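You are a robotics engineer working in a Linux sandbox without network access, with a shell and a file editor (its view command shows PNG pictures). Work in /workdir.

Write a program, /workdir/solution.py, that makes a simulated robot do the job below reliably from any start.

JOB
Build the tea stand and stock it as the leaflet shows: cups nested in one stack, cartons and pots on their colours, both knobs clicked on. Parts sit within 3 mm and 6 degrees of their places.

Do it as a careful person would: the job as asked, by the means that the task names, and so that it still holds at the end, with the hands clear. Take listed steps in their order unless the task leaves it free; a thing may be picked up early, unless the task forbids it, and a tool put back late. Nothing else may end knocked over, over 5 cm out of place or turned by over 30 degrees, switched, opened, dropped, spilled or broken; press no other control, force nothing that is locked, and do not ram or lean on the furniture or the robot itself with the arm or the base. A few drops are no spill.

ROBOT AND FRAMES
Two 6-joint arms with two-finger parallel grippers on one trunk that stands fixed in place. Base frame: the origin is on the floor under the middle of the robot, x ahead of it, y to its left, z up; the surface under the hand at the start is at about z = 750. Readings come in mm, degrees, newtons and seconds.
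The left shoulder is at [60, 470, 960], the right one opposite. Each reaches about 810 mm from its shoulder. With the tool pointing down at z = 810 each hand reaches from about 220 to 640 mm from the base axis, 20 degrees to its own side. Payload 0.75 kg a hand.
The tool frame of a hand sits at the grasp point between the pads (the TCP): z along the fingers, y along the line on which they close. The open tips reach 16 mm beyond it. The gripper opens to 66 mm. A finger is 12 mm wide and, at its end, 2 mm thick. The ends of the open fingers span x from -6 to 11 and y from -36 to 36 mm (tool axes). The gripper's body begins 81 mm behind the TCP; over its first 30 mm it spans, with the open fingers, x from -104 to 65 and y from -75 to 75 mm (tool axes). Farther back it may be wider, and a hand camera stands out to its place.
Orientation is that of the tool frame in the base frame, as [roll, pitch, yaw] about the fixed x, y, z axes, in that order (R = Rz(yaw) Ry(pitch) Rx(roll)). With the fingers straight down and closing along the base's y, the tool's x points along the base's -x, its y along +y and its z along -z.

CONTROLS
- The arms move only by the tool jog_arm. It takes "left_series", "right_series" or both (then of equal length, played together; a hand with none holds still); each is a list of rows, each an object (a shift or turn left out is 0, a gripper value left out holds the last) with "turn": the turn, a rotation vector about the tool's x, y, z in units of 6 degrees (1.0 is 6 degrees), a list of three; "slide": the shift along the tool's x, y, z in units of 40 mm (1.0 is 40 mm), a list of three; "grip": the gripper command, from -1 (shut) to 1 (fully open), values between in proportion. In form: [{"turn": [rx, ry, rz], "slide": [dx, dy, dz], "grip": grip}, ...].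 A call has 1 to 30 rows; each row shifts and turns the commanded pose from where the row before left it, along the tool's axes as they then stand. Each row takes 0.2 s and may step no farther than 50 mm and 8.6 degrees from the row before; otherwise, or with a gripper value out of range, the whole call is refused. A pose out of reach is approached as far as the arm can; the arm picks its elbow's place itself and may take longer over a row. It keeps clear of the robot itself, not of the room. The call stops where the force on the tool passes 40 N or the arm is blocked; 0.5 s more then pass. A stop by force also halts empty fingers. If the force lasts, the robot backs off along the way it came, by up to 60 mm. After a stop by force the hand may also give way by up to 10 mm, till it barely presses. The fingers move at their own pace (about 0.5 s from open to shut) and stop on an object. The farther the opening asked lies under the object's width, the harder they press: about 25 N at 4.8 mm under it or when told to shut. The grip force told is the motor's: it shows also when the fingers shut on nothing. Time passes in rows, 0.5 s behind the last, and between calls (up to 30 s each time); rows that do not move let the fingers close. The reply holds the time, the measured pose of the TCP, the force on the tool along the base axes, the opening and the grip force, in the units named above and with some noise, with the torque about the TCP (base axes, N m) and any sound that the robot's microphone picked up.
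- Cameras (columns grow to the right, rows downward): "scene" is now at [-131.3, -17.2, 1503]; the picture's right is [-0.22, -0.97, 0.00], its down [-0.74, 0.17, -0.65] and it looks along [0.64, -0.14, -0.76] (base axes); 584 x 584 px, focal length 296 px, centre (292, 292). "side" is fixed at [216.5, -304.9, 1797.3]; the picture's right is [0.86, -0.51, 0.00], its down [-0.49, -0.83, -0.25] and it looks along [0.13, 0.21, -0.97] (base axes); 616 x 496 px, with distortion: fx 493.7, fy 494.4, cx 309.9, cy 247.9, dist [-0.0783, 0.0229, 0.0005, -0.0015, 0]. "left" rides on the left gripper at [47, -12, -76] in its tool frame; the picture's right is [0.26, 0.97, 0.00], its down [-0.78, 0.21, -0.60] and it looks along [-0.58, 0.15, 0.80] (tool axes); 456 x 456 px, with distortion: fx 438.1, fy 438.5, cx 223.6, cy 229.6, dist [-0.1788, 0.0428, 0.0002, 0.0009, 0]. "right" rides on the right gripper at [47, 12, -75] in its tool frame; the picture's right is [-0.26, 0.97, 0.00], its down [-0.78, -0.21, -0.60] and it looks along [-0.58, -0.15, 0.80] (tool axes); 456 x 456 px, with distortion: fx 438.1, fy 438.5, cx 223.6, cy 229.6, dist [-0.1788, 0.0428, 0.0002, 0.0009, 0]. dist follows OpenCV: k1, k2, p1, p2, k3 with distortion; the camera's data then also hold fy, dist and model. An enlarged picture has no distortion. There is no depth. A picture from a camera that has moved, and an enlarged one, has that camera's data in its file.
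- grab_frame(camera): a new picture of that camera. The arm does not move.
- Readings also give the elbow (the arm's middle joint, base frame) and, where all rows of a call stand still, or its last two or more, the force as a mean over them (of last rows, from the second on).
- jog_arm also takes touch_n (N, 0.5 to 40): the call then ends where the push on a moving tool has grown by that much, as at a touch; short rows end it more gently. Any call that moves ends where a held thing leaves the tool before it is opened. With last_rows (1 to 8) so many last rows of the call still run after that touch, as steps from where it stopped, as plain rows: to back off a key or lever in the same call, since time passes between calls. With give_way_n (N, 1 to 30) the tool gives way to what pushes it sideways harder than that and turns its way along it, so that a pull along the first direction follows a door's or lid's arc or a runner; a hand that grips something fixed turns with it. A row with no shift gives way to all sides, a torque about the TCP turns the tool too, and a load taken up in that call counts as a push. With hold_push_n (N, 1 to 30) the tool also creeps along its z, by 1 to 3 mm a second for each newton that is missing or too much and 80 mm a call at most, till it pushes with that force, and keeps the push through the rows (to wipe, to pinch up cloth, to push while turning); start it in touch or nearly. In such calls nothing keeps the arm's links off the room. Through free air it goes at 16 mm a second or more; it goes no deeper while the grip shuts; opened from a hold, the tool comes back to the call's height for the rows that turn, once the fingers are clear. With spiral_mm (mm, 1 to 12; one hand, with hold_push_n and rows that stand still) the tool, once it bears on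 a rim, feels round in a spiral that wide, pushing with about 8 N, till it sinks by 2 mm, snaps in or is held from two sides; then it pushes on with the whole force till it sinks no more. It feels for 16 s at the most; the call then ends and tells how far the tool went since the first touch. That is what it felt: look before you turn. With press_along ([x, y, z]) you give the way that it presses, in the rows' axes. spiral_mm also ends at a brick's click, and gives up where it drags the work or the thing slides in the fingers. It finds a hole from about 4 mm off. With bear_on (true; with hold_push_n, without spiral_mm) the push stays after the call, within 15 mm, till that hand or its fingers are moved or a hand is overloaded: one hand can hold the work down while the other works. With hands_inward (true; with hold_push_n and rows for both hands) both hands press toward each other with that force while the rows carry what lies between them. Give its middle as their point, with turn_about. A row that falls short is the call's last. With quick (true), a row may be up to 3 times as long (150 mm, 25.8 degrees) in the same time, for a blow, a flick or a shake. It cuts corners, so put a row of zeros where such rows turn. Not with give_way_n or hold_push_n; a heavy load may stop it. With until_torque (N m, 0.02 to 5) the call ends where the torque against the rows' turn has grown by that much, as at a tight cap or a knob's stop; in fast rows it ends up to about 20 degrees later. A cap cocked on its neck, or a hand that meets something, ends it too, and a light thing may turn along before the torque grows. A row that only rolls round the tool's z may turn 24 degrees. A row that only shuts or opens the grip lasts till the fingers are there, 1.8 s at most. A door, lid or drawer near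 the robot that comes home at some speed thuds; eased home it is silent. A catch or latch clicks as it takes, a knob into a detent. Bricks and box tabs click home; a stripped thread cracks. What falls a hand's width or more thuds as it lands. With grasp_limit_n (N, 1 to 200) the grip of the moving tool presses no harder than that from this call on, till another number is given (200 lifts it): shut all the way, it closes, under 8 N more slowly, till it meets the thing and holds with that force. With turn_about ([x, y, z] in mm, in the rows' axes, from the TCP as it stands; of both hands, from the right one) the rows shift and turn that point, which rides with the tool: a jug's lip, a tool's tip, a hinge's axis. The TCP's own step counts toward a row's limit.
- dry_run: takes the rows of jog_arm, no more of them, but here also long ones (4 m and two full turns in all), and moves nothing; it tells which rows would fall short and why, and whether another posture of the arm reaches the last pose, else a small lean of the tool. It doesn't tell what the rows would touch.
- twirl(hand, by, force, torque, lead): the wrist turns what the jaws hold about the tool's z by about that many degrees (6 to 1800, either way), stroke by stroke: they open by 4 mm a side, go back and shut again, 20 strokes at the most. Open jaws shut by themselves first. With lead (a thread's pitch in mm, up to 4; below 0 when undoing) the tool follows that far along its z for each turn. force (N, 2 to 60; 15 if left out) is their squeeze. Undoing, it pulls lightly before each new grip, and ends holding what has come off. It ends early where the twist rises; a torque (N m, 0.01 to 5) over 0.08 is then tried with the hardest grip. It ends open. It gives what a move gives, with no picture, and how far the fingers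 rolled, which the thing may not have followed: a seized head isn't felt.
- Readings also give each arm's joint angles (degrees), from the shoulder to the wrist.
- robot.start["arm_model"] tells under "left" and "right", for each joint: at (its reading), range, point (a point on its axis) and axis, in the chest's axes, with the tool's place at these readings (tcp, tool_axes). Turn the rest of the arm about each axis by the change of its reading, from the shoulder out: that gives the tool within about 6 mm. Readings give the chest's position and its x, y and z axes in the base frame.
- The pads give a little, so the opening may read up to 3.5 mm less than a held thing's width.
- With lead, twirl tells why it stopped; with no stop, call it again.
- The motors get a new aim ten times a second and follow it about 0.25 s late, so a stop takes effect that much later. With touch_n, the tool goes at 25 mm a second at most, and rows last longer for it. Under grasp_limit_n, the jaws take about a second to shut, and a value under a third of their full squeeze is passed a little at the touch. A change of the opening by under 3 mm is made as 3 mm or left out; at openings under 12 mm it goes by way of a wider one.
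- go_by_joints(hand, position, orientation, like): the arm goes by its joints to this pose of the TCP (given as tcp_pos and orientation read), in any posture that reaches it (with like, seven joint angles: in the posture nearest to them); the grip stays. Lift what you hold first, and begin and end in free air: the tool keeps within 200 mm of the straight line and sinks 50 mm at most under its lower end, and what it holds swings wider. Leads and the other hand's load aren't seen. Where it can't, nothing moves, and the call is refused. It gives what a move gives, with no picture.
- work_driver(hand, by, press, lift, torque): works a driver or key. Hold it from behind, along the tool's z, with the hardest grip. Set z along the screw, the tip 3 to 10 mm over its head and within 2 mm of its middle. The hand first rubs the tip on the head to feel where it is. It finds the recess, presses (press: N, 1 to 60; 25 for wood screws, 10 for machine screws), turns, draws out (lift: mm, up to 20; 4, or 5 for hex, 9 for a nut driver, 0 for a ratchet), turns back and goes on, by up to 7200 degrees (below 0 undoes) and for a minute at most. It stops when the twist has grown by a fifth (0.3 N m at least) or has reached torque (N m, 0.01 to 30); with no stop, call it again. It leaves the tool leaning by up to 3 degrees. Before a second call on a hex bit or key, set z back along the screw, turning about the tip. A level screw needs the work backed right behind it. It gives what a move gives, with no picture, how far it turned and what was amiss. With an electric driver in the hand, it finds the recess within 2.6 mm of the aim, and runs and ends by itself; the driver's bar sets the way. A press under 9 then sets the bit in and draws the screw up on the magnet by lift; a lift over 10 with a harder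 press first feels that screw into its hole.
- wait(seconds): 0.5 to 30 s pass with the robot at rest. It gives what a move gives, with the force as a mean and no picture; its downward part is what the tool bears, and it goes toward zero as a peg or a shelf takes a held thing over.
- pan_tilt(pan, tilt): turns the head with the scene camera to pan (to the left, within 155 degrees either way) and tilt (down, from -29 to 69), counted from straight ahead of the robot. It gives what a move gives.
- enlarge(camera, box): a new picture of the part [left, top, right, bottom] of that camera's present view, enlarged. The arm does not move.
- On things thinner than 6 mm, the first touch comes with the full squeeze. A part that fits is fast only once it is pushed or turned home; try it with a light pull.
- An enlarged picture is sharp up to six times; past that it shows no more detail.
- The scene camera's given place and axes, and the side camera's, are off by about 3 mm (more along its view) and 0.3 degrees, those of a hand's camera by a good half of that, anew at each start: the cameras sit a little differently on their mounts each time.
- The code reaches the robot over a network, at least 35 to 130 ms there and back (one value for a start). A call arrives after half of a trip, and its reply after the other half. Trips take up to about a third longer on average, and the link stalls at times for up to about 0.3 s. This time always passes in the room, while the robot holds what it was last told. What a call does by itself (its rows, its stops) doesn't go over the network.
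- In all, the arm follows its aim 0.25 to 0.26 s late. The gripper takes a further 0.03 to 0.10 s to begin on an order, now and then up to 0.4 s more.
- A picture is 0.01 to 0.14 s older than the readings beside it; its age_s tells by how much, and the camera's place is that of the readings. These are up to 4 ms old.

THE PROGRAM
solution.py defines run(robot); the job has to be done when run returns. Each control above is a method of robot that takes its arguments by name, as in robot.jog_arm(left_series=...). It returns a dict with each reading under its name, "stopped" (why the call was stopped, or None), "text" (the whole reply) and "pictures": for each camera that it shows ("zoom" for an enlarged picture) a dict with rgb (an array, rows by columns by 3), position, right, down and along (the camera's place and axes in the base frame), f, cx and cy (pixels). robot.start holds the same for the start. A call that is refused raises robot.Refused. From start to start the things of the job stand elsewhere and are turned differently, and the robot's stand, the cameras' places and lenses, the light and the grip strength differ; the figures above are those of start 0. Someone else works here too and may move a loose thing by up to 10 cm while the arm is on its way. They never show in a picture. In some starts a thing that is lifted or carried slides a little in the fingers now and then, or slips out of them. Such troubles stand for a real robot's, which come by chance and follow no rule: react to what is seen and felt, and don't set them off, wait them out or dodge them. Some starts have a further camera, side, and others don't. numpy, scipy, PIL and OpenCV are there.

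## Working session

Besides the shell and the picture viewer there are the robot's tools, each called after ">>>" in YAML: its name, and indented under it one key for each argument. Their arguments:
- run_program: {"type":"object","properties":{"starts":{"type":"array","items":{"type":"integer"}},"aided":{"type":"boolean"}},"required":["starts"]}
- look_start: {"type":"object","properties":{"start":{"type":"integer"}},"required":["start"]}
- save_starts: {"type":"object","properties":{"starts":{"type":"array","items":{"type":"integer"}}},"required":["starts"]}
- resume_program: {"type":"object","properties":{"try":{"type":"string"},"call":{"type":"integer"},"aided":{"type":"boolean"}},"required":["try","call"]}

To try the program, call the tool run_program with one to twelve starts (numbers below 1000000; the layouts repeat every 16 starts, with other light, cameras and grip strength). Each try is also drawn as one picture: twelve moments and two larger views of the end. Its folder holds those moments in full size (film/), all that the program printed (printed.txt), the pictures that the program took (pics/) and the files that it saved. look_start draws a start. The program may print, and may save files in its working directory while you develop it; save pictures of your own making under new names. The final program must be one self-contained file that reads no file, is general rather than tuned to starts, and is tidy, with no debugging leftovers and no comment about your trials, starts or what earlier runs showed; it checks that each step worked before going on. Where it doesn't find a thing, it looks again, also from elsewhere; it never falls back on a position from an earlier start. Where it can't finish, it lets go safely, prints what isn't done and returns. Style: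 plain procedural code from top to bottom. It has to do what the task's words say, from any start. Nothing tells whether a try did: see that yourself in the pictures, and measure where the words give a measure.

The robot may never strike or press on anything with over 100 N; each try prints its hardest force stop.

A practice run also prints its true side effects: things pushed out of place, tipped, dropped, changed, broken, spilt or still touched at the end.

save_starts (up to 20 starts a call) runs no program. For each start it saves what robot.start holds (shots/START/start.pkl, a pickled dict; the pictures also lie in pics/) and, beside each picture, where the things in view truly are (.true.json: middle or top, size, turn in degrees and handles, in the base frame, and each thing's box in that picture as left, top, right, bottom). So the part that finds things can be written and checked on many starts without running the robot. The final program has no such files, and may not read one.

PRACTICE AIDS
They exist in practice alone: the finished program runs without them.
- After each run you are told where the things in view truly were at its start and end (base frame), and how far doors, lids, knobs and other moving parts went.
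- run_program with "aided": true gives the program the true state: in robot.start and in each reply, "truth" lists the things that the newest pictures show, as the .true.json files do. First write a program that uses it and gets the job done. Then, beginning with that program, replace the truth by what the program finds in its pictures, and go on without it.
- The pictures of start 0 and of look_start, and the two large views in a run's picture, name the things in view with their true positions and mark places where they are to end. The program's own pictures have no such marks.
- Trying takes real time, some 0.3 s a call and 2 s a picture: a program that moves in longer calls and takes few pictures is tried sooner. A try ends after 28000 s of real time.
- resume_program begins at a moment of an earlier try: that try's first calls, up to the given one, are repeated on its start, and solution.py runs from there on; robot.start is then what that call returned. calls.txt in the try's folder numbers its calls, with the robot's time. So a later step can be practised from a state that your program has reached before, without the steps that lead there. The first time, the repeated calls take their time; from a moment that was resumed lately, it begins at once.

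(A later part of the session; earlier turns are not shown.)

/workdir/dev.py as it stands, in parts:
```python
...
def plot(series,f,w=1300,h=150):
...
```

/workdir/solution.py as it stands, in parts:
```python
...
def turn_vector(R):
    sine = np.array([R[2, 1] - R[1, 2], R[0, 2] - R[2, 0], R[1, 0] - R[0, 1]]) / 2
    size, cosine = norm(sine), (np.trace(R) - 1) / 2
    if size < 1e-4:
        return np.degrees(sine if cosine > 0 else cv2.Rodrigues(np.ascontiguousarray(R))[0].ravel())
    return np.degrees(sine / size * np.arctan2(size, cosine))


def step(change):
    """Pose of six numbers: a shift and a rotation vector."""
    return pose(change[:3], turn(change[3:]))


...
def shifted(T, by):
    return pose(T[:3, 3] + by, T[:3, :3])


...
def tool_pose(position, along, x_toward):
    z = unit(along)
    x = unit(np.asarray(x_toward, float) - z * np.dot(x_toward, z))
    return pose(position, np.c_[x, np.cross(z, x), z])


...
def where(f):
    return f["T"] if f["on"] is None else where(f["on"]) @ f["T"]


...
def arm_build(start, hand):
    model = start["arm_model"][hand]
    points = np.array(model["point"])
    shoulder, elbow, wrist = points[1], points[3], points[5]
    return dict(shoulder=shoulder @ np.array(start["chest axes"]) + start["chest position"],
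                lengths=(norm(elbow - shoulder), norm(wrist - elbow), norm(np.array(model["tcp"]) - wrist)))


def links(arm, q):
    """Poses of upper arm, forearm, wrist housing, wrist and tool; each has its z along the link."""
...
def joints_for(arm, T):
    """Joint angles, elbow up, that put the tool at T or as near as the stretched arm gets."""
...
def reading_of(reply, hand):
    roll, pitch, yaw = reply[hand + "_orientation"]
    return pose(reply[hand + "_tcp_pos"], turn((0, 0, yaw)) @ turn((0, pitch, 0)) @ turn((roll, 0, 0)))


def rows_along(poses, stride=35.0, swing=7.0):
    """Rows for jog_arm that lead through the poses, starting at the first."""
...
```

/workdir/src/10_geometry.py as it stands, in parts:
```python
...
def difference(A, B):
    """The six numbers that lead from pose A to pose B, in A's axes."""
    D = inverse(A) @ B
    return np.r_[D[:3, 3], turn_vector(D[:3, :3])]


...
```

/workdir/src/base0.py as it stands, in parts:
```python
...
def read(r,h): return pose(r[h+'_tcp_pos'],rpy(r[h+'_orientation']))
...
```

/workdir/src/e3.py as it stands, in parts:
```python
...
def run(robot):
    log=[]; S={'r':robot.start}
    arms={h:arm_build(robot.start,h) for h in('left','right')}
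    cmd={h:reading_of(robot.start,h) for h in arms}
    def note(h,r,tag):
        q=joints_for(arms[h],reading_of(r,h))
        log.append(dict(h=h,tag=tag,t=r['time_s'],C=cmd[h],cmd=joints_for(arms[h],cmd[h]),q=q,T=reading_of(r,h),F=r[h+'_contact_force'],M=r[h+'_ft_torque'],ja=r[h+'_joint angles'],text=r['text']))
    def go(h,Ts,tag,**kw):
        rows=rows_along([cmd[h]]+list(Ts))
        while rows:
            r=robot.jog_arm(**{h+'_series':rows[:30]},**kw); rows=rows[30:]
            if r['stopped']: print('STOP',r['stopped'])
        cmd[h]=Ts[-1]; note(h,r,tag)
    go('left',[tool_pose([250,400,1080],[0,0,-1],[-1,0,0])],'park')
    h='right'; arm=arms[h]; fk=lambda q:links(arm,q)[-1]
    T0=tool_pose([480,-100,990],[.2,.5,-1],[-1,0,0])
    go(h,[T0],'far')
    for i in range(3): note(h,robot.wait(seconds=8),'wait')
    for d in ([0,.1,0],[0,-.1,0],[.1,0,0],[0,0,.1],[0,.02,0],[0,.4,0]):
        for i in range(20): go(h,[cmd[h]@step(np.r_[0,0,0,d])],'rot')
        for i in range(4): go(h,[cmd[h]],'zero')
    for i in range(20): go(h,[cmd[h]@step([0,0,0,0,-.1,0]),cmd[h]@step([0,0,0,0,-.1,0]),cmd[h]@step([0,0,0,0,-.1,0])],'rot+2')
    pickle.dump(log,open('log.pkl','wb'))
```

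>>> run_program:
  starts: [0]

```text
start 0: the program ran to its end; ended at 161 s after 169 calls; force stops 0; side effects: none; picture: runs/010_start0/film.png
truly, at the start (base frame, mm): stand base middle [467.0, -141.0, 768.0], turned -91.0 degrees; long wall middle [374.0, -139.0, 783.0], turned -91.0 degrees; long wall middle [321.0, -139.0, 783.0], turned -91.0 degrees; short divider middle [515.0, -347.0, 788.0], turned -91.0 degrees; short divider middle [514.0, -387.0, 788.0], turned -91.0 degrees; tall end panel middle [514.0, -427.0, 833.0], turned -91.0 degrees; tall end panel middle [513.0, -467.0, 833.0], turned -91.0 degrees; top rail middle [570.0, -142.0, 776.0], turned -91.0 degrees; small tea cup middle [321.0, 199.0, 786.0], turned -145.0 degrees; small tea cup middle [441.0, 175.0, 786.0], turned -91.0 degrees; small tea cup middle [548.0, 196.0, 786.0], turned 22.0 degrees; small tea cup middle [355.0, 57.0, 786.0], turned 1.0 degrees; small tea cup middle [429.0, 82.0, 786.0], turned -91.0 degrees; tea carton middle [392.0, -405.0, 794.0], turned -91.0 degrees; tea carton middle [391.0, -465.0, 794.0], turned -91.0 degrees; tea carton middle [410.0, -345.0, 794.0], turned 149.0 degrees
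truly, at the end (base frame, mm): stand base middle [467.0, -141.0, 768.0], turned -91.0 degrees; long wall middle [374.0, -139.0, 783.0], turned -91.0 degrees; long wall middle [321.0, -139.0, 783.0], turned -91.0 degrees; short divider middle [515.0, -347.0, 788.0], turned -91.0 degrees; short divider middle [514.0, -387.0, 788.0], turned -91.0 degrees; tall end panel middle [514.0, -427.0, 833.0], turned -91.0 degrees; tall end panel middle [513.0, -467.0, 833.0], turned -91.0 degrees; top rail middle [570.0, -142.0, 776.0], turned -91.0 degrees; small tea cup middle [321.0, 199.0, 786.0], turned -145.0 degrees; small tea cup middle [441.0, 175.0, 786.0], turned -91.0 degrees; small tea cup middle [548.0, 196.0, 786.0], turned 22.0 degrees; small tea cup middle [355.0, 57.0, 786.0], turned 1.0 degrees; small tea cup middle [429.0, 82.0, 786.0], turned -91.0 degrees; tea carton middle [392.0, -405.0, 794.0], turned -91.0 degrees; tea carton middle [391.0, -465.0, 794.0], turned -91.0 degrees; tea carton middle [410.0, -345.0, 794.0], turned 149.0 degrees
```

```bash
cd /workdir; export OMP_NUM_THREADS=1 OPENBLAS_NUM_THREADS=1; cat > tmp/a3.py <<'EOF'
exec(open('/workdir/dev.py').read())
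L=pickle.load(open(f'runs/010_start0/log.pkl','rb'))[4:]
t=np.arange(len(L)); T0=L[0]['C']
Ec=np.array([difference(T0,l['C']) for l in L]); E=np.array([difference(T0,l['T']) for l in L]); lag=np.array([l['cmd']-l['q'] for l in L])
plot([('rot%d err'%j,t,[E[:,3+j]-Ec[:,3+j]]) for j in range(3)]+[('rot cmd',t,list(Ec[:,3:].T)),('pos',t,list(E[:,:3].T)),('lag 1 2 4',t,list(lag[:,[1,2,4]].T)),('F',t,list(np.array([l['F'] for l in L]).T))],'tmp/a.png',h=140)
EOF
python3 tmp/a3.py
```

```text
(no output)
```

View /workdir/tmp/a.png

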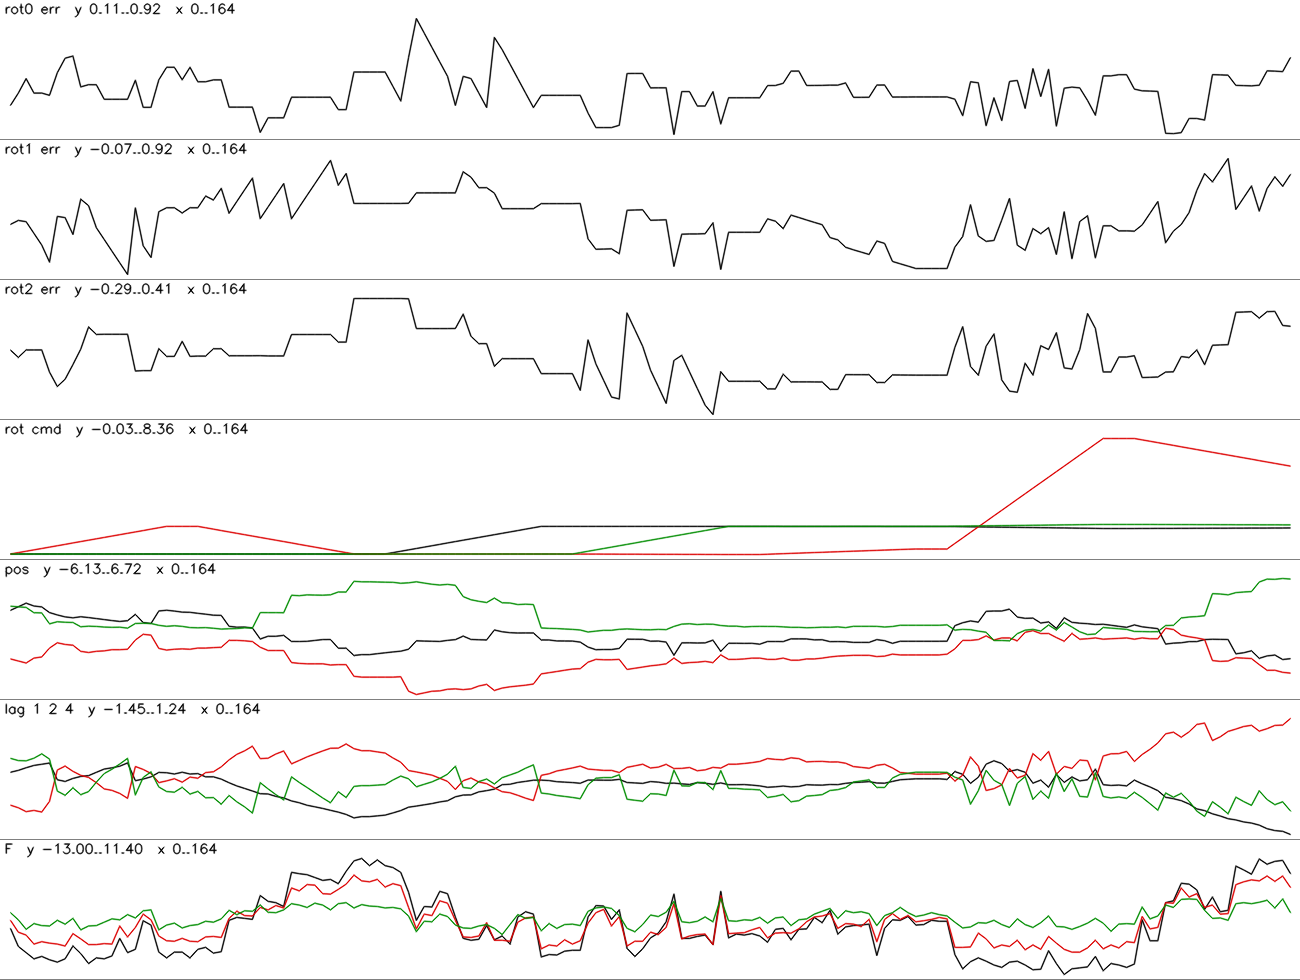

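```bash
cd /workdir; export OMP_NUM_THREADS=1 OPENBLAS_NUM_THREADS=1; cat > tmp/a3.py <<'EOF'
exec(open('/workdir/dev.py').read())
from scipy.spatial.transform import Rotation as Ro
L=pickle.load(open(f'runs/010_start0/log.pkl','rb'))[4:]
for i in list(range(0,21))+list(range(48,95)):
    l=L[i]; print(i,Ro.from_matrix(l['C'][:3,:3]).as_euler('xyz',degrees=True),Ro.from_matrix(l['T'][:3,:3]).as_euler('xyz',degrees=True),l['cmd'][3:],l['ja'][4:],l['F'][0])
EOF
python3 tmp/a3.py
```

```text
0 [153.07   9.06 175.43] [153.4   8.7 175.5] [17.08 58.73 32.75] [17.0, 58.4, 32.8] -3.3
1 [153.08   8.97 175.47] [153.5   8.6 175.6] [17.15 58.87 32.7 ] [17.0, 58.6, 32.8] -7.1
2 [153.09   8.88 175.52] [153.6   8.5 175.6] [17.22 59.   32.65] [17.0, 58.7, 32.8] -8.4
3 [153.09   8.79 175.56] [153.5   8.5 175.6] [17.28 59.13 32.6 ] [17.1, 58.8, 32.8] -9.7
4 [153.1    8.71 175.61] [153.5   8.5 175.6] [17.35 59.27 32.56] [17.1, 58.8, 32.8] -9.2
5 [153.11   8.62 175.66] [153.5   8.6 175.7] [17.41 59.4  32.51] [17.1, 59.0, 32.8] -9.9
6 [153.11   8.53 175.7 ] [153.7   8.2 176. ] [17.48 59.53 32.46] [17.1, 60.0, 32.8] -10.4
7 [153.12   8.44 175.75] [153.8   8.1 176. ] [17.55 59.67 32.42] [17.1, 60.1, 32.8] -9.7
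8 [153.13   8.35 175.79] [153.8   8.1 175.9] [17.61 59.8  32.37] [17.1, 60.1, 32.8] -7.0
9 [153.13   8.26 175.84] [153.6   7.7 176. ] [17.68 59.93 32.33] [17.6, 60.4, 32.5] -8.6
10 [153.14   8.17 175.88] [153.6   7.6 175.9] [17.74 60.07 32.28] [17.7, 60.4, 32.5] -10.7
11 [153.15   8.08 175.93] [153.6   7.7 175.9] [17.81 60.2  32.24] [17.7, 60.4, 32.5] -9.5
12 [153.15   7.99 175.97] [153.5   7.7 175.9] [17.87 60.33 32.2 ] [17.7, 60.4, 32.5] -9.7
13 [153.16   7.9  176.02] [153.5   7.7 175.9] [17.94 60.47 32.15] [17.7, 60.4, 32.5] -9.1
14 [153.17   7.81 176.07] [153.5   7.7 175.9] [18.   60.6  32.11] [17.7, 60.4, 32.5] -5.4
15 [153.17   7.72 176.11] [153.5   7.7 175.9] [18.07 60.74 32.07] [17.7, 60.4, 32.5] -8.4
16 [153.18   7.63 176.16] [153.7   7.2 176.4] [18.13 60.87 32.02] [17.9, 61.4, 32.2] -7.7
17 [153.18   7.55 176.2 ] [153.5   7.4 176.3] [18.19 61.   31.98] [18.0, 61.1, 32.2] -1.7
18 [153.19   7.46 176.25] [153.5   7.4 176.3] [18.26 61.14 31.94] [18.0, 61.1, 32.2] -2.6
19 [153.2    7.37 176.29] [153.7   6.9 176.4] [18.32 61.27 31.9 ] [18.1, 61.7, 32.2] -8.3
20 [153.2    7.28 176.34] [153.8   6.8 176.5] [18.38 61.41 31.86] [18.1, 61.8, 32.2] -9.5
48 [153.07   9.06 175.43] [153.6   8.4 175.3] [17.08 58.73 32.75] [17.2, 59.0, 32.6] 9.9
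49 [153.17   9.06 175.43] [153.6   8.4 175.3] [16.96 58.83 32.85] [17.2, 59.0, 32.6] 9.5
50 [153.27   9.06 175.43] [153.6   8.4 175.3] [16.84 58.92 32.95] [17.2, 59.0, 32.6] 8.5
51 [153.37   9.06 175.43] [154.    8.4 175.3] [16.72 59.02 33.05] [16.7, 59.1, 32.9] 4.3
52 [153.47   9.06 175.43] [154.4   8.4 175.5] [16.6  59.11 33.15] [16.4, 59.4, 33.1] -1.6
53 [153.57   9.06 175.43] [154.4   8.4 175.5] [16.48 59.21 33.25] [16.4, 59.4, 33.1] 1.3
54 [153.67   9.06 175.43] [154.4   8.4 175.5] [16.36 59.3  33.35] [16.4, 59.4, 33.1] 1.2
55 [153.77   9.06 175.43] [154.4   8.4 175.5] [16.24 59.4  33.45] [16.4, 59.4, 33.1] 4.5
56 [153.87   9.06 175.43] [154.4   8.4 175.5] [16.13 59.49 33.55] [16.4, 59.4, 33.1] 4.0
57 [153.97   9.06 175.43] [154.3   8.4 175.5] [16.01 59.59 33.65] [16.4, 59.4, 33.1] -0.9
58 [154.07   9.06 175.43] [154.6   8.2 175.5] [15.89 59.68 33.75] [16.2, 60.1, 33.3] -5.4
59 [154.17   9.06 175.43] [154.7   8.3 175.6] [15.77 59.78 33.84] [16.1, 60.1, 33.3] -5.8
60 [154.27   9.06 175.43] [154.7   8.4 175.6] [15.66 59.88 33.94] [16.1, 60.1, 33.3] -5.6
61 [154.37   9.06 175.43] [154.7   8.4 175.6] [15.54 59.97 34.04] [16.1, 60.1, 33.3] -2.7
62 [154.47   9.06 175.43] [155.3   8.5 175.7] [15.42 60.07 34.13] [15.3, 60.3, 33.8] -5.7
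63 [154.57   9.06 175.43] [155.3   8.6 175.6] [15.31 60.17 34.23] [15.2, 60.4, 33.9] -4.9
64 [154.67   9.06 175.43] [155.3   8.6 175.6] [15.19 60.27 34.33] [15.2, 60.4, 33.9] -6.6
65 [154.77   9.06 175.43] [155.3   8.6 175.6] [15.08 60.36 34.42] [15.2, 60.4, 33.9] -0.9
66 [154.87   9.06 175.43] [155.3   8.6 175.6] [14.96 60.46 34.52] [15.2, 60.4, 33.9] 0.2
67 [154.97   9.06 175.43] [155.3   8.6 175.6] [14.85 60.56 34.61] [15.2, 60.4, 33.9] -0.3
68 [155.07   9.06 175.43] [155.5   8.6 175.7] [14.73 60.66 34.71] [14.9, 61.2, 34.2] -9.3
69 [155.07   9.06 175.43] [155.5   8.6 175.7] [14.73 60.66 34.71] [14.9, 61.2, 34.3] -8.8
70 [155.07   9.06 175.43] [155.5   8.6 175.7] [14.73 60.66 34.71] [14.9, 61.2, 34.3] -8.9
71 [155.07   9.06 175.43] [155.5   8.6 175.7] [14.73 60.66 34.71] [14.9, 61.2, 34.3] -8.1
72 [155.07   9.06 175.43] [155.5   8.6 175.7] [14.73 60.66 34.71] [14.9, 61.2, 34.3] -7.9
73 [155.06   9.02 175.33] [155.5   8.6 175.7] [14.73 60.66 34.81] [14.9, 61.2, 34.3] -7.9
74 [155.04   8.98 175.24] [155.3   8.7 175.2] [14.73 60.66 34.91] [14.9, 60.9, 34.6] -0.9
75 [155.03   8.94 175.15] [155.2   8.8 175.2] [14.73 60.66 35.01] [14.8, 60.8, 34.7] 1.5
76 [155.02   8.89 175.06] [155.2   8.8 175.2] [14.73 60.66 35.11] [14.8, 60.8, 34.7] 1.4
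77 [155.     8.85 174.97] [155.2   8.8 175.2] [14.73 60.66 35.21] [14.8, 60.8, 34.7] -1.4
78 [154.99   8.81 174.88] [155.2   8.8 175.1] [14.73 60.66 35.31] [14.8, 60.8, 34.8] 0.6
79 [154.97   8.77 174.78] [155.5   8.2 174.7] [14.73 60.66 35.41] [14.7, 61.2, 35.4] -7.5
80 [154.96   8.72 174.69] [155.5   8.2 174.7] [14.73 60.66 35.51] [14.7, 61.3, 35.4] -9.2
81 [154.94   8.68 174.6 ] [155.5   8.2 174.7] [14.73 60.66 35.61] [14.7, 61.3, 35.4] -7.6
82 [154.93   8.64 174.51] [155.4   8.3 174.7] [14.73 60.66 35.71] [14.7, 61.2, 35.4] -5.3
83 [154.92   8.6  174.42] [155.4   8.3 174.7] [14.73 60.66 35.81] [14.7, 61.2, 35.4] -4.3
84 [154.9    8.55 174.33] [155.4   8.3 174.7] [14.73 60.66 35.91] [14.7, 61.2, 35.5] -1.9
85 [154.89   8.51 174.23] [155.    8.5 174.2] [14.73 60.66 36.01] [14.7, 60.6, 35.8] 3.9
86 [154.88   8.47 174.14] [155.3   8.2 174.2] [14.73 60.66 36.11] [14.7, 61.0, 35.9] -5.4
87 [154.86   8.43 174.05] [155.3   8.2 174.2] [14.73 60.66 36.21] [14.7, 61.0, 35.9] -5.4
88 [154.85   8.38 173.96] [155.2   8.2 174.2] [14.73 60.66 36.31] [14.7, 61.0, 35.9] -5.0
89 [154.84   8.34 173.87] [155.2   8.2 174.2] [14.73 60.66 36.41] [14.7, 61.0, 35.9] -4.7
90 [154.82   8.3  173.78] [155.3   8.1 174.2] [14.73 60.66 36.51] [14.7, 61.1, 36.0] -6.7
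91 [154.81   8.26 173.69] [155.    8.3 173.7] [14.73 60.66 36.61] [14.7, 60.7, 36.4] 4.5
92 [154.8    8.21 173.59] [155.2   8.  173.8] [14.73 60.66 36.71] [14.7, 61.1, 36.4] -5.3
93 [154.8    8.21 173.59] [155.2   8.  173.8] [14.73 60.66 36.71] [14.7, 61.1, 36.4] -4.5
94 [154.8    8.21 173.59] [155.2   8.  173.8] [14.73 60.66 36.71] [14.7, 61.1, 36.4] -4.7
```

```bash
cd /workdir; python3 - <<'EOF'
s=open('src/e3.py').read()
a=s.index("    for i in range(3): note"); b=s.index("    pickle.dump")
s=s[:a]+'''    for i in range(2): note(h,robot.wait(seconds=8),'wait')
    for sg in (1,-1,1,-1):
        for i in range(16): go(h,[cmd[h]@step([0,0,0,0,0,.1*sg])],'rotz')
    for sg in (1,-1,1,-1):
        for i in range(16): go(h,[shifted(cmd[h],[-.1*sg,.1*sg,0])],'tang')
    for sg in (1,-1,1,-1):
        for i in range(16): go(h,[shifted(cmd[h],[.1*sg,.1*sg,0])],'rad')
'''+s[b:]
open('src/e3.py','w').write(s)
EOF
cat src/[0-9]*.py src/e3.py > solution.py
```

```text
(no output)
```

>>> run_program:
  starts: [0]

```text
start 0: the program ran to its end; ended at 166 s after 196 calls; force stops 0; side effects: none; picture: runs/011_start0/film.png
truly, at the start (base frame, mm): stand base middle [467.0, -141.0, 768.0], turned -91.0 degrees; long wall middle [374.0, -139.0, 783.0], turned -91.0 degrees; long wall middle [321.0, -139.0, 783.0], turned -91.0 degrees; short divider middle [515.0, -347.0, 788.0], turned -91.0 degrees; short divider middle [514.0, -387.0, 788.0], turned -91.0 degrees; tall end panel middle [514.0, -427.0, 833.0], turned -91.0 degrees; tall end panel middle [513.0, -467.0, 833.0], turned -91.0 degrees; top rail middle [570.0, -142.0, 776.0], turned -91.0 degrees; small tea cup middle [321.0, 199.0, 786.0], turned -145.0 degrees; small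 tea cup middle [441.0, 175.0, 786.0], turned -91.0 degrees; small tea cup middle [548.0, 196.0, 786.0], turned 22.0 degrees; small tea cup middle [355.0, 57.0, 786.0], turned 1.0 degrees; small tea cup middle [429.0, 82.0, 786.0], turned -91.0 degrees; tea carton middle [392.0, -405.0, 794.0], turned -91.0 degrees; tea carton middle [391.0, -465.0, 794.0], turned -91.0 degrees; tea carton middle [410.0, -345.0, 794.0], turned 149.0 degrees
truly, at the end (base frame, mm): stand base middle [467.0, -141.0, 768.0], turned -91.0 degrees; long wall middle [374.0, -139.0, 783.0], turned -91.0 degrees; long wall middle [321.0, -139.0, 783.0], turned -91.0 degrees; short divider middle [515.0, -347.0, 788.0], turned -91.0 degrees; short divider middle [514.0, -387.0, 788.0], turned -91.0 degrees; tall end panel middle [514.0, -427.0, 833.0], turned -91.0 degrees; tall end panel middle [513.0, -467.0, 833.0], turned -91.0 degrees; top rail middle [570.0, -142.0, 776.0], turned -91.0 degrees; small tea cup middle [321.0, 199.0, 786.0], turned -145.0 degrees; small tea cup middle [441.0, 175.0, 786.0], turned -91.0 degrees; small tea cup middle [548.0, 196.0, 786.0], turned 22.0 degrees; small tea cup middle [355.0, 57.0, 786.0], turned 1.0 degrees; small tea cup middle [429.0, 82.0, 786.0], turned -91.0 degrees; tea carton middle [392.0, -405.0, 794.0], turned -91.0 degrees; tea carton middle [391.0, -465.0, 794.0], turned -91.0 degrees; tea carton middle [410.0, -345.0, 794.0], turned 149.0 degrees
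```

```bash
cd /workdir; export OMP_NUM_THREADS=1 OPENBLAS_NUM_THREADS=1; cat > tmp/a3.py <<'EOF'
exec(open('/workdir/dev.py').read())
L=pickle.load(open(f'runs/011_start0/log.pkl','rb'))[3:]
t=np.arange(len(L)); T0=L[0]['C']
Ec=np.array([difference(T0,l['C']) for l in L]); ja=np.array([l['ja'] for l in L]); ja-=ja[0]
plot([('cmd',t,[Ec[:,5],Ec[:,0],Ec[:,1]])]+[('j0 j1 j2',t,list(ja[:,[0,1,3]].T)),('j3 j4',t,list(ja[:,[4,5]].T)),('j5',t,[ja[:,6]]),('pos',t,list(np.array([l['T'][:3,3]-T0[:3,3] for l in L]).T)),('F',t,list(np.array([l['F'] for l in L]).T))],'tmp/a.png',h=140)
EOF
python3 tmp/a3.py
```

```text
(no output)
```

View /workdir/tmp/a.png

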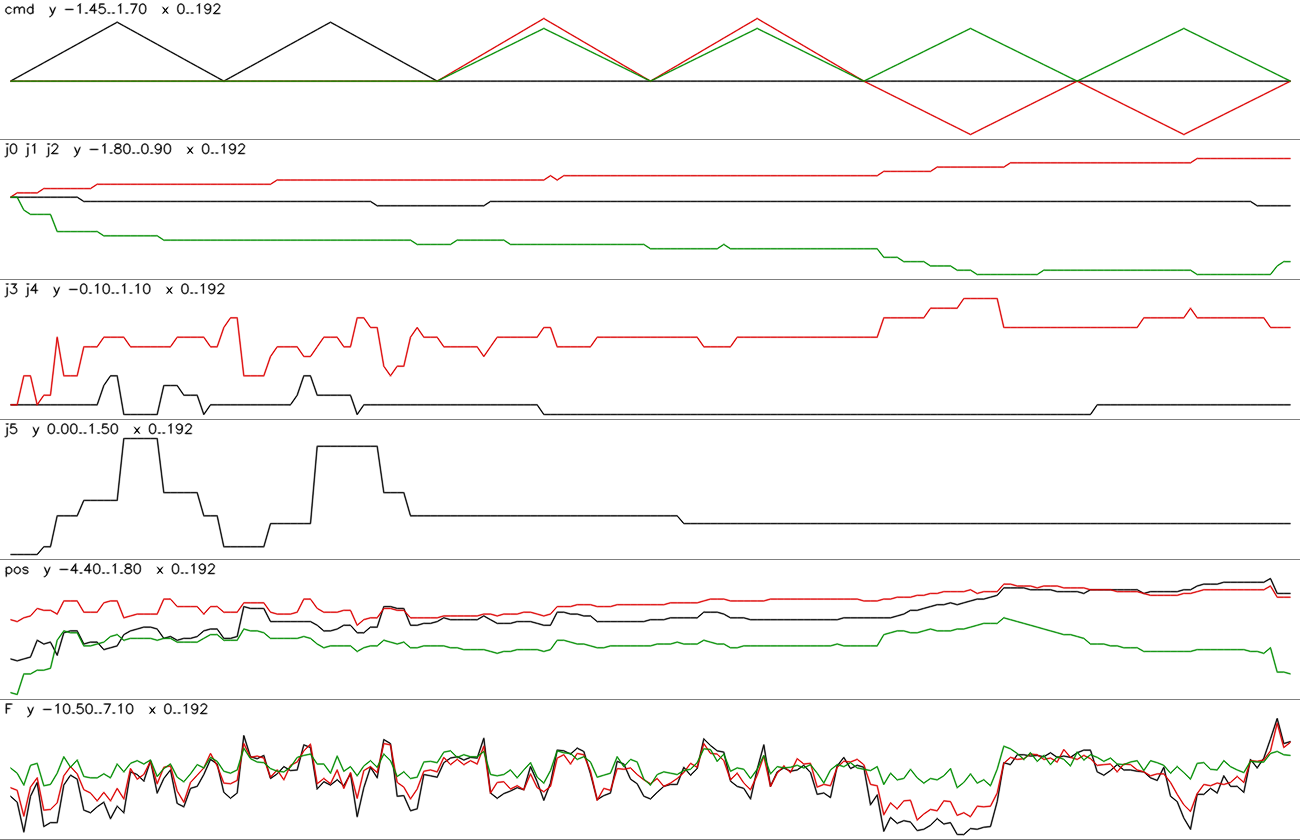

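```bash
cd /workdir; cat > src/e3.py <<'EOF'
import pickle,time
def run(robot):
    log=[]; S={'r':robot.start}
    arms={h:arm_build(robot.start,h) for h in('left','right')}
    cmd={h:reading_of(robot.start,h) for h in arms}
    rng=np.random.default_rng(1)
    def go(h,Ts,tag,it=0):
        rows=rows_along([cmd[h]]+list(Ts))
        while rows:
            r=robot.jog_arm(**{h+'_series':rows[:30]}); rows=rows[30:]
            if r['stopped']: print('STOP',r['stopped'])
        cmd[h]=Ts[-1]; S['r']=r
        q=joints_for(arms[h],reading_of(r,h))
        log.append(dict(h=h,tag=tag,it=it,t=r['time_s'],cmd=joints_for(arms[h],cmd[h]),q=q,T=reading_of(r,h),goal=S.get('goal'),F=r[h+'_contact_force'],M=r[h+'_ft_torque']))
        return q
    go('left',[tool_pose([250,400,1080],[0,0,-1],[-1,0,0])],'park')
    h='right'; arm=arms[h]; fk=lambda q:links(arm,q)[-1]
    def err(A,B): return np.r_[B[:3,3]-A[:3,3],turn_vector(B[:3,:3]@A[:3,:3].T)]
    def Jac(q): return np.array([err(fk(q),fk(q+d))/.01 for d in np.eye(6)*.01]).T
    W=np.array([.27,.9,.75,.25,.42,.25]); C0=np.array([0,-.5,.05,.05,-.25,0]); wt=np.array([1,1,.6,1.,1.,1.])
    for T0 in (tool_pose([480,-100,960],[.2,.5,-1],[-1,0,0]),tool_pose([540,-50,900],[0,.8,-1],[0,-1,0]),tool_pose([380,-300,930],[0,.1,-1],[-1,0,0])):
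        go(h,[shifted(T0,[0,0,40]),T0],'far')
        for k in range(2):
            G=shifted(T0,rng.normal(size=3)*5)@step(np.r_[0,0,0,rng.normal(size=3)*2]); S['goal']=G; g=joints_for(arm,G)
            for mode in 'DEF':
                go(h,[shifted(G,[*rng.normal(size=2)*5,35])],'up')
                q=go(h,[shifted(G,[0,0,15]),G],mode,0)
                J=Jac(g)*wt[:,None]; K=np.linalg.solve(J.T@J+np.eye(6)*1.0,J.T)*wt
                centre=C0.copy(); level=np.full(6,.6); last=np.zeros(6)
                for it in range(1,19):
                    e=K@err(fk(q),G)
                    if mode=='D':
                        centre+=.25*np.clip(e,-.15,.15); c=q+centre+W*.7*np.clip(e/.08,-1,1)+.6*e
                    if mode=='E':
                        centre+=W*.08*np.clip(e/.06,-1,1); c=q+centre+W*.5*np.clip(e/.08,-1,1)+.6*e
                    if mode=='F':
                        level=np.clip(np.where(e*last>0,level+.08*np.clip(abs(e)/.05,0,1),level-.12),.4,1.4); last=e
                        c=q+centre+W*level*np.clip(e/.05,-1,1)+.5*e
                    q=go(h,[fk(c)],mode,it)
    pickle.dump(log,open('log.pkl','wb'))
EOF
cat src/[0-9]*.py src/e3.py > solution.py
cat > tmp/a3.py <<'EOF'
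exec(open('/workdir/dev.py').read())
S=[]
for d in sorted(glob.glob(f'runs/{sys.argv[1]}_start*')):
    L=pickle.load(open(d+'/log.pkl','rb'))
    for m in sys.argv[2]:
        M=[l for l in L if l['tag']==m]
        print(d,m,' '.join('%.1f'%np.sqrt(np.mean([((l['T']-l['goal'])[:2,3]**2).sum() for l in M if l['it']==it])) for it in range(max(l['it'] for l in M)+1)),'z %.2f'%np.std([(l['T']-l['goal'])[2,3] for l in M if l['it']>10]),'rot %.2f'%np.mean([norm(difference(l['T'],l['goal'])[3:]) for l in M if l['it']>10]))
        S.append((d+m,np.arange(len(M)),list(np.clip([(l['T']-l['goal'])[:3,3] for l in M],-3,3).T)))
plot(S[:6],'tmp/a.png',h=140)
EOF
```

```text
(no output)
```

>>> run_program:
  starts: [0,22]

```text
start 0: the program ran to its end; ended at 289 s after 364 calls; force stops 0; side effects: none; picture: runs/012_start0/film.png
truly, at the start (base frame, mm): stand base middle [467.0, -141.0, 768.0], turned -91.0 degrees; long wall middle [374.0, -139.0, 783.0], turned -91.0 degrees; long wall middle [321.0, -139.0, 783.0], turned -91.0 degrees; short divider middle [515.0, -347.0, 788.0], turned -91.0 degrees; short divider middle [514.0, -387.0, 788.0], turned -91.0 degrees; tall end panel middle [514.0, -427.0, 833.0], turned -91.0 degrees; tall end panel middle [513.0, -467.0, 833.0], turned -91.0 degrees; top rail middle [570.0, -142.0, 776.0], turned -91.0 degrees; small tea cup middle [321.0, 199.0, 786.0], turned -145.0 degrees; small tea cup middle [441.0, 175.0, 786.0], turned -91.0 degrees; small tea cup middle [548.0, 196.0, 786.0], turned 22.0 degrees; small tea cup middle [355.0, 57.0, 786.0], turned 1.0 degrees; small tea cup middle [429.0, 82.0, 786.0], turned -91.0 degrees; tea carton middle [392.0, -405.0, 794.0], turned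 -91.0 degrees; tea carton middle [391.0, -465.0, 794.0], turned -91.0 degrees; tea carton middle [410.0, -345.0, 794.0], turned 149.0 degrees
truly, at the end (base frame, mm): stand base middle [467.0, -141.0, 768.0], turned -91.0 degrees; long wall middle [374.0, -139.0, 783.0], turned -91.0 degrees; long wall middle [321.0, -139.0, 783.0], turned -91.0 degrees; short divider middle [515.0, -347.0, 788.0], turned -91.0 degrees; short divider middle [514.0, -387.0, 788.0], turned -91.0 degrees; tall end panel middle [514.0, -427.0, 833.0], turned -91.0 degrees; tall end panel middle [513.0, -467.0, 833.0], turned -91.0 degrees; top rail middle [570.0, -142.0, 776.0], turned -91.0 degrees; small tea cup middle [321.0, 199.0, 786.0], turned -145.0 degrees; small tea cup middle [441.0, 175.0, 786.0], turned -91.0 degrees; small tea cup middle [548.0, 196.0, 786.0], turned 22.0 degrees; small tea cup middle [355.0, 57.0, 786.0], turned 1.0 degrees; small tea cup middle [429.0, 82.0, 786.0], turned -91.0 degrees; tea carton middle [392.0, -405.0, 794.0], turned -91.0 degrees; tea carton middle [391.0, -465.0, 794.0], turned -91.0 degrees; tea carton middle [410.0, -345.0, 794.0], turned 149.0 degrees

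start 22: the program ran to its end; ended at 287 s after 364 calls; force stops 0; side effects: none; picture: runs/012_start22/film.png
truly, at the start (base frame, mm): stand base middle [479.0, -45.0, 768.0], turned -91.0 degrees; long wall middle [386.0, -44.0, 783.0], turned -91.0 degrees; long wall middle [333.0, -44.0, 783.0], turned -91.0 degrees; short divider middle [528.0, -251.0, 788.0], turned -91.0 degrees; short divider middle [528.0, -291.0, 788.0], turned -91.0 degrees; tall end panel middle [528.0, -331.0, 833.0], turned -91.0 degrees; tall end panel middle [527.0, -371.0, 833.0], turned -91.0 degrees; top rail middle [582.0, -46.0, 776.0], turned -91.0 degrees; small tea cup middle [352.0, 271.0, 786.0], turned -91.0 degrees; small tea cup middle [452.0, 270.0, 786.0], turned -91.0 degrees; small tea cup middle [552.0, 269.0, 786.0], turned -91.0 degrees; small tea cup middle [346.0, 178.0, 786.0], turned -91.0 degrees; small tea cup middle [441.0, 177.0, 786.0], turned -91.0 degrees; tea carton middle [304.0, -60.0, 794.0], turned 178.0 degrees; tea carton middle [405.0, -370.0, 794.0], turned -91.0 degrees; tea carton middle [423.0, -247.0, 794.0], turned 83.0 degrees
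truly, at the end (base frame, mm): stand base middle [479.0, -45.0, 768.0], turned -91.0 degrees; long wall middle [386.0, -44.0, 783.0], turned -91.0 degrees; long wall middle [333.0, -44.0, 783.0], turned -91.0 degrees; short divider middle [528.0, -251.0, 788.0], turned -91.0 degrees; short divider middle [528.0, -291.0, 788.0], turned -91.0 degrees; tall end panel middle [528.0, -331.0, 833.0], turned -91.0 degrees; tall end panel middle [527.0, -371.0, 833.0], turned -91.0 degrees; top rail middle [582.0, -46.0, 776.0], turned -91.0 degrees; small tea cup middle [352.0, 271.0, 786.0], turned -91.0 degrees; small tea cup middle [452.0, 270.0, 786.0], turned -91.0 degrees; small tea cup middle [552.0, 269.0, 786.0], turned -91.0 degrees; small tea cup middle [346.0, 178.0, 786.0], turned -91.0 degrees; small tea cup middle [441.0, 177.0, 786.0], turned -91.0 degrees; tea carton middle [304.0, -60.0, 794.0], turned 178.0 degrees; tea carton middle [405.0, -370.0, 794.0], turned -91.0 degrees; tea carton middle [423.0, -247.0, 794.0], turned 83.0 degrees
```

```bash
cd /workdir; export OMP_NUM_THREADS=1 OPENBLAS_NUM_THREADS=1; python3 tmp/a3.py 012 DEF
```

```text
runs/012_start0 D 3.8 1.6 1.6 1.9 1.4 1.5 1.6 1.0 1.1 1.3 1.3 1.4 1.5 1.4 1.4 1.6 1.7 1.9 2.2 z 2.23 rot 0.78
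runs/012_start0 E 2.7 2.2 1.5 1.2 0.9 0.9 0.9 0.8 0.8 0.8 0.9 0.8 0.8 1.1 1.3 0.8 1.0 1.2 1.1 z 1.41 rot 0.66
runs/012_start0 F 3.0 2.6 1.9 1.4 1.4 1.1 1.1 1.2 1.3 1.2 1.0 1.1 1.2 1.3 1.1 2.1 1.4 1.8 1.0 z 1.85 rot 0.86
runs/012_start22 D 2.4 1.5 0.9 0.8 0.9 1.0 0.9 1.0 0.9 0.8 0.7 0.8 0.8 0.6 0.5 0.9 0.4 1.0 1.1 z 1.03 rot 0.58
runs/012_start22 E 2.1 1.7 1.2 0.8 0.7 0.9 0.7 0.7 0.8 0.8 0.9 0.8 0.9 1.0 1.1 0.7 1.0 0.7 0.8 z 0.71 rot 0.76
runs/012_start22 F 1.8 1.2 0.9 0.9 1.1 1.1 0.8 0.7 0.8 1.1 0.9 0.7 1.3 1.1 1.2 1.3 1.1 1.5 1.2 z 1.24 rot 0.95
```

View /workdir/tmp/a.png

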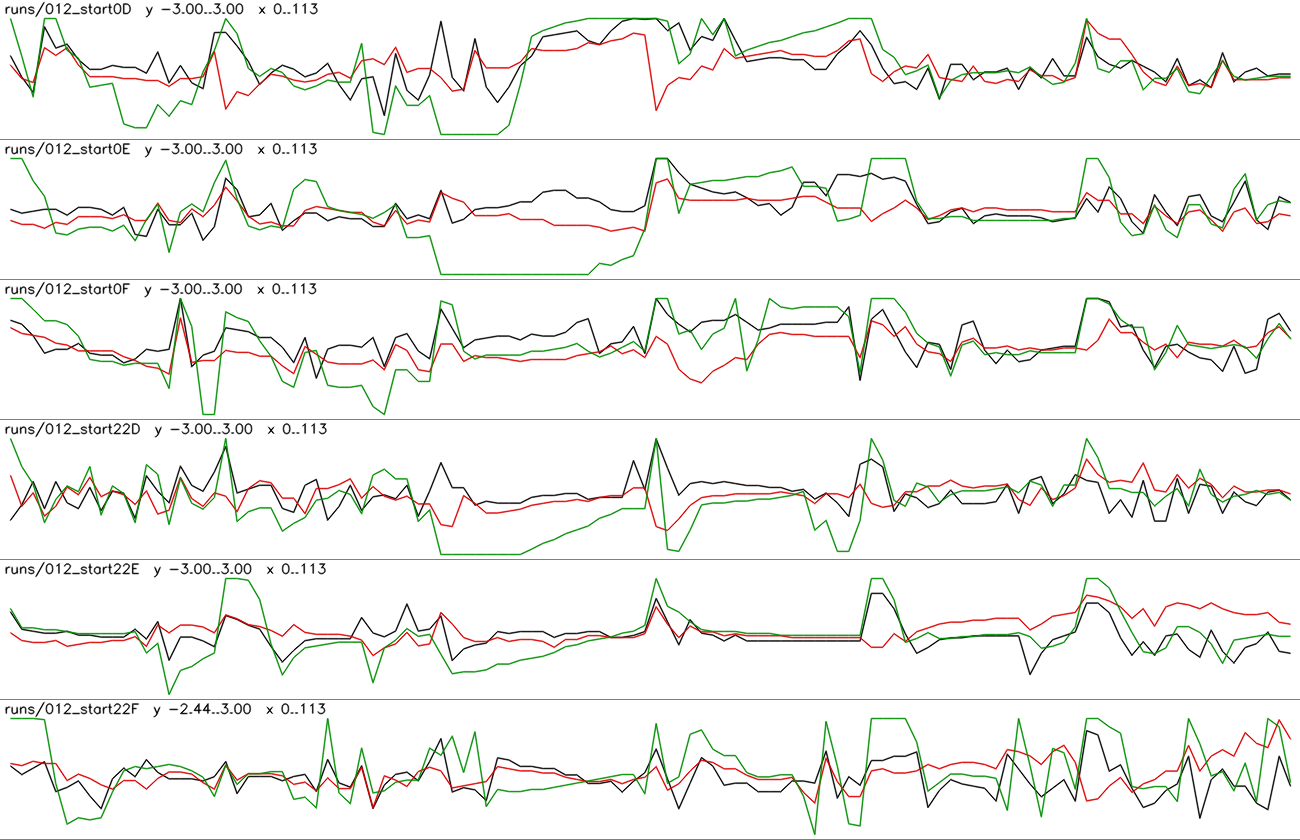

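```bash
cd /workdir; cat > src/e3.py <<'EOF'
import pickle,time
from scipy.spatial.transform import Rotation as Ro
def run(robot):
    log=[]; S={'r':robot.start}
    arms={h:arm_build(robot.start,h) for h in('left','right')}
    cmd={h:reading_of(robot.start,h) for h in arms}
    def note(h,r,tag):
        q=joints_for(arms[h],reading_of(r,h))
        log.append(dict(h=h,tag=tag,t=r['time_s'],C=cmd[h],cmd=joints_for(arms[h],cmd[h]),q=q,T=reading_of(r,h),F=r[h+'_contact_force'],M=r[h+'_ft_torque'],ja=r[h+'_joint angles'],text=r['text']))
    def go(h,T,tag):
        q=joints_for(arms[h],T)
        r=robot.go_by_joints(hand=h,position=T[:3,3].tolist(),orientation=Ro.from_matrix(T[:3,:3]).as_euler('xyz',degrees=True).tolist(),like=[q[0],q[1]-11.31,0,q[2]+11.31,*q[3:]])
        if r['stopped']: print('STOP',r['stopped'])
        cmd[h]=T; note(h,r,tag)
    go('left',tool_pose([250,400,1080],[0,0,-1],[-1,0,0]),'park')
    h='right'; arm=arms[h]; fk=lambda q:links(arm,q)[-1]
    T0=tool_pose([480,-100,990],[.2,.5,-1],[-1,0,0])
    go(h,T0,'far'); q0=joints_for(arm,T0)
    for j in (5,4,2,1,0):
        for sg,n in ((1,10),(-1,18),(1,12)):
            for i in range(n):
                q0=q0+sg*np.eye(6)[j]*[.08,.2,.2,.1,.12,.1][j]; go(h,fk(q0),'stair%d'%j)
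    pickle.dump(log,open('log.pkl','wb')); print(log[-1]['text'][:200])
EOF
cat src/[0-9]*.py src/e3.py > solution.py
```

```text
(no output)
```

>>> run_program:
  starts: [0]

```text
start 0: the program ran to its end; ended at 153 s after 202 calls; force stops 0; side effects: none; picture: runs/013_start0/film.png
truly, at the start (base frame, mm): stand base middle [467.0, -141.0, 768.0], turned -91.0 degrees; long wall middle [374.0, -139.0, 783.0], turned -91.0 degrees; long wall middle [321.0, -139.0, 783.0], turned -91.0 degrees; short divider middle [515.0, -347.0, 788.0], turned -91.0 degrees; short divider middle [514.0, -387.0, 788.0], turned -91.0 degrees; tall end panel middle [514.0, -427.0, 833.0], turned -91.0 degrees; tall end panel middle [513.0, -467.0, 833.0], turned -91.0 degrees; top rail middle [570.0, -142.0, 776.0], turned -91.0 degrees; small tea cup middle [321.0, 199.0, 786.0], turned -145.0 degrees; small tea cup middle [441.0, 175.0, 786.0], turned -91.0 degrees; small tea cup middle [548.0, 196.0, 786.0], turned 22.0 degrees; small tea cup middle [355.0, 57.0, 786.0], turned 1.0 degrees; small tea cup middle [429.0, 82.0, 786.0], turned -91.0 degrees; tea carton middle [392.0, -405.0, 794.0], turned -91.0 degrees; tea carton middle [391.0, -465.0, 794.0], turned -91.0 degrees; tea carton middle [410.0, -345.0, 794.0], turned 149.0 degrees
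truly, at the end (base frame, mm): stand base middle [467.0, -141.0, 768.0], turned -91.0 degrees; long wall middle [374.0, -139.0, 783.0], turned -91.0 degrees; long wall middle [321.0, -139.0, 783.0], turned -91.0 degrees; short divider middle [515.0, -347.0, 788.0], turned -91.0 degrees; short divider middle [514.0, -387.0, 788.0], turned -91.0 degrees; tall end panel middle [514.0, -427.0, 833.0], turned -91.0 degrees; tall end panel middle [513.0, -467.0, 833.0], turned -91.0 degrees; top rail middle [570.0, -142.0, 776.0], turned -91.0 degrees; small tea cup middle [321.0, 199.0, 786.0], turned -145.0 degrees; small tea cup middle [441.0, 175.0, 786.0], turned -91.0 degrees; small tea cup middle [548.0, 196.0, 786.0], turned 22.0 degrees; small tea cup middle [355.0, 57.0, 786.0], turned 1.0 degrees; small tea cup middle [429.0, 82.0, 786.0], turned -91.0 degrees; tea carton middle [392.0, -405.0, 794.0], turned -91.0 degrees; tea carton middle [391.0, -465.0, 794.0], turned -91.0 degrees; tea carton middle [410.0, -345.0, 794.0], turned 149.0 degrees
time_s: 153.2
left_tcp_pos: [249.3, 400.4, 1076.5]
left_orientation: [179.7, -0.6, 179.7]
left_contact_force: [-0.6, 0.2, 0.7]
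left_ft_torque: [-0.03, 0.0, 0.03]
left_gripper_width: 66.0
left_finger_f
```

```bash
cd /workdir; export OMP_NUM_THREADS=1 OPENBLAS_NUM_THREADS=1; cat > tmp/a4.py <<'EOF'
exec(open('/workdir/dev.py').read())
L=pickle.load(open(f'runs/013_start0/log.pkl','rb'))[1:]
t=[l['t'] for l in L]; C=np.array([l['cmd'] for l in L]); Q=np.array([l['q'] for l in L])
plot([('j%d cmd(black), q(red)'%j,t,[C[:,j]-C[0,j],Q[:,j]-C[0,j]]) for j in range(6)],'tmp/a.png',h=150)
EOF
python3 tmp/a4.py
```

```text
(no output)
```

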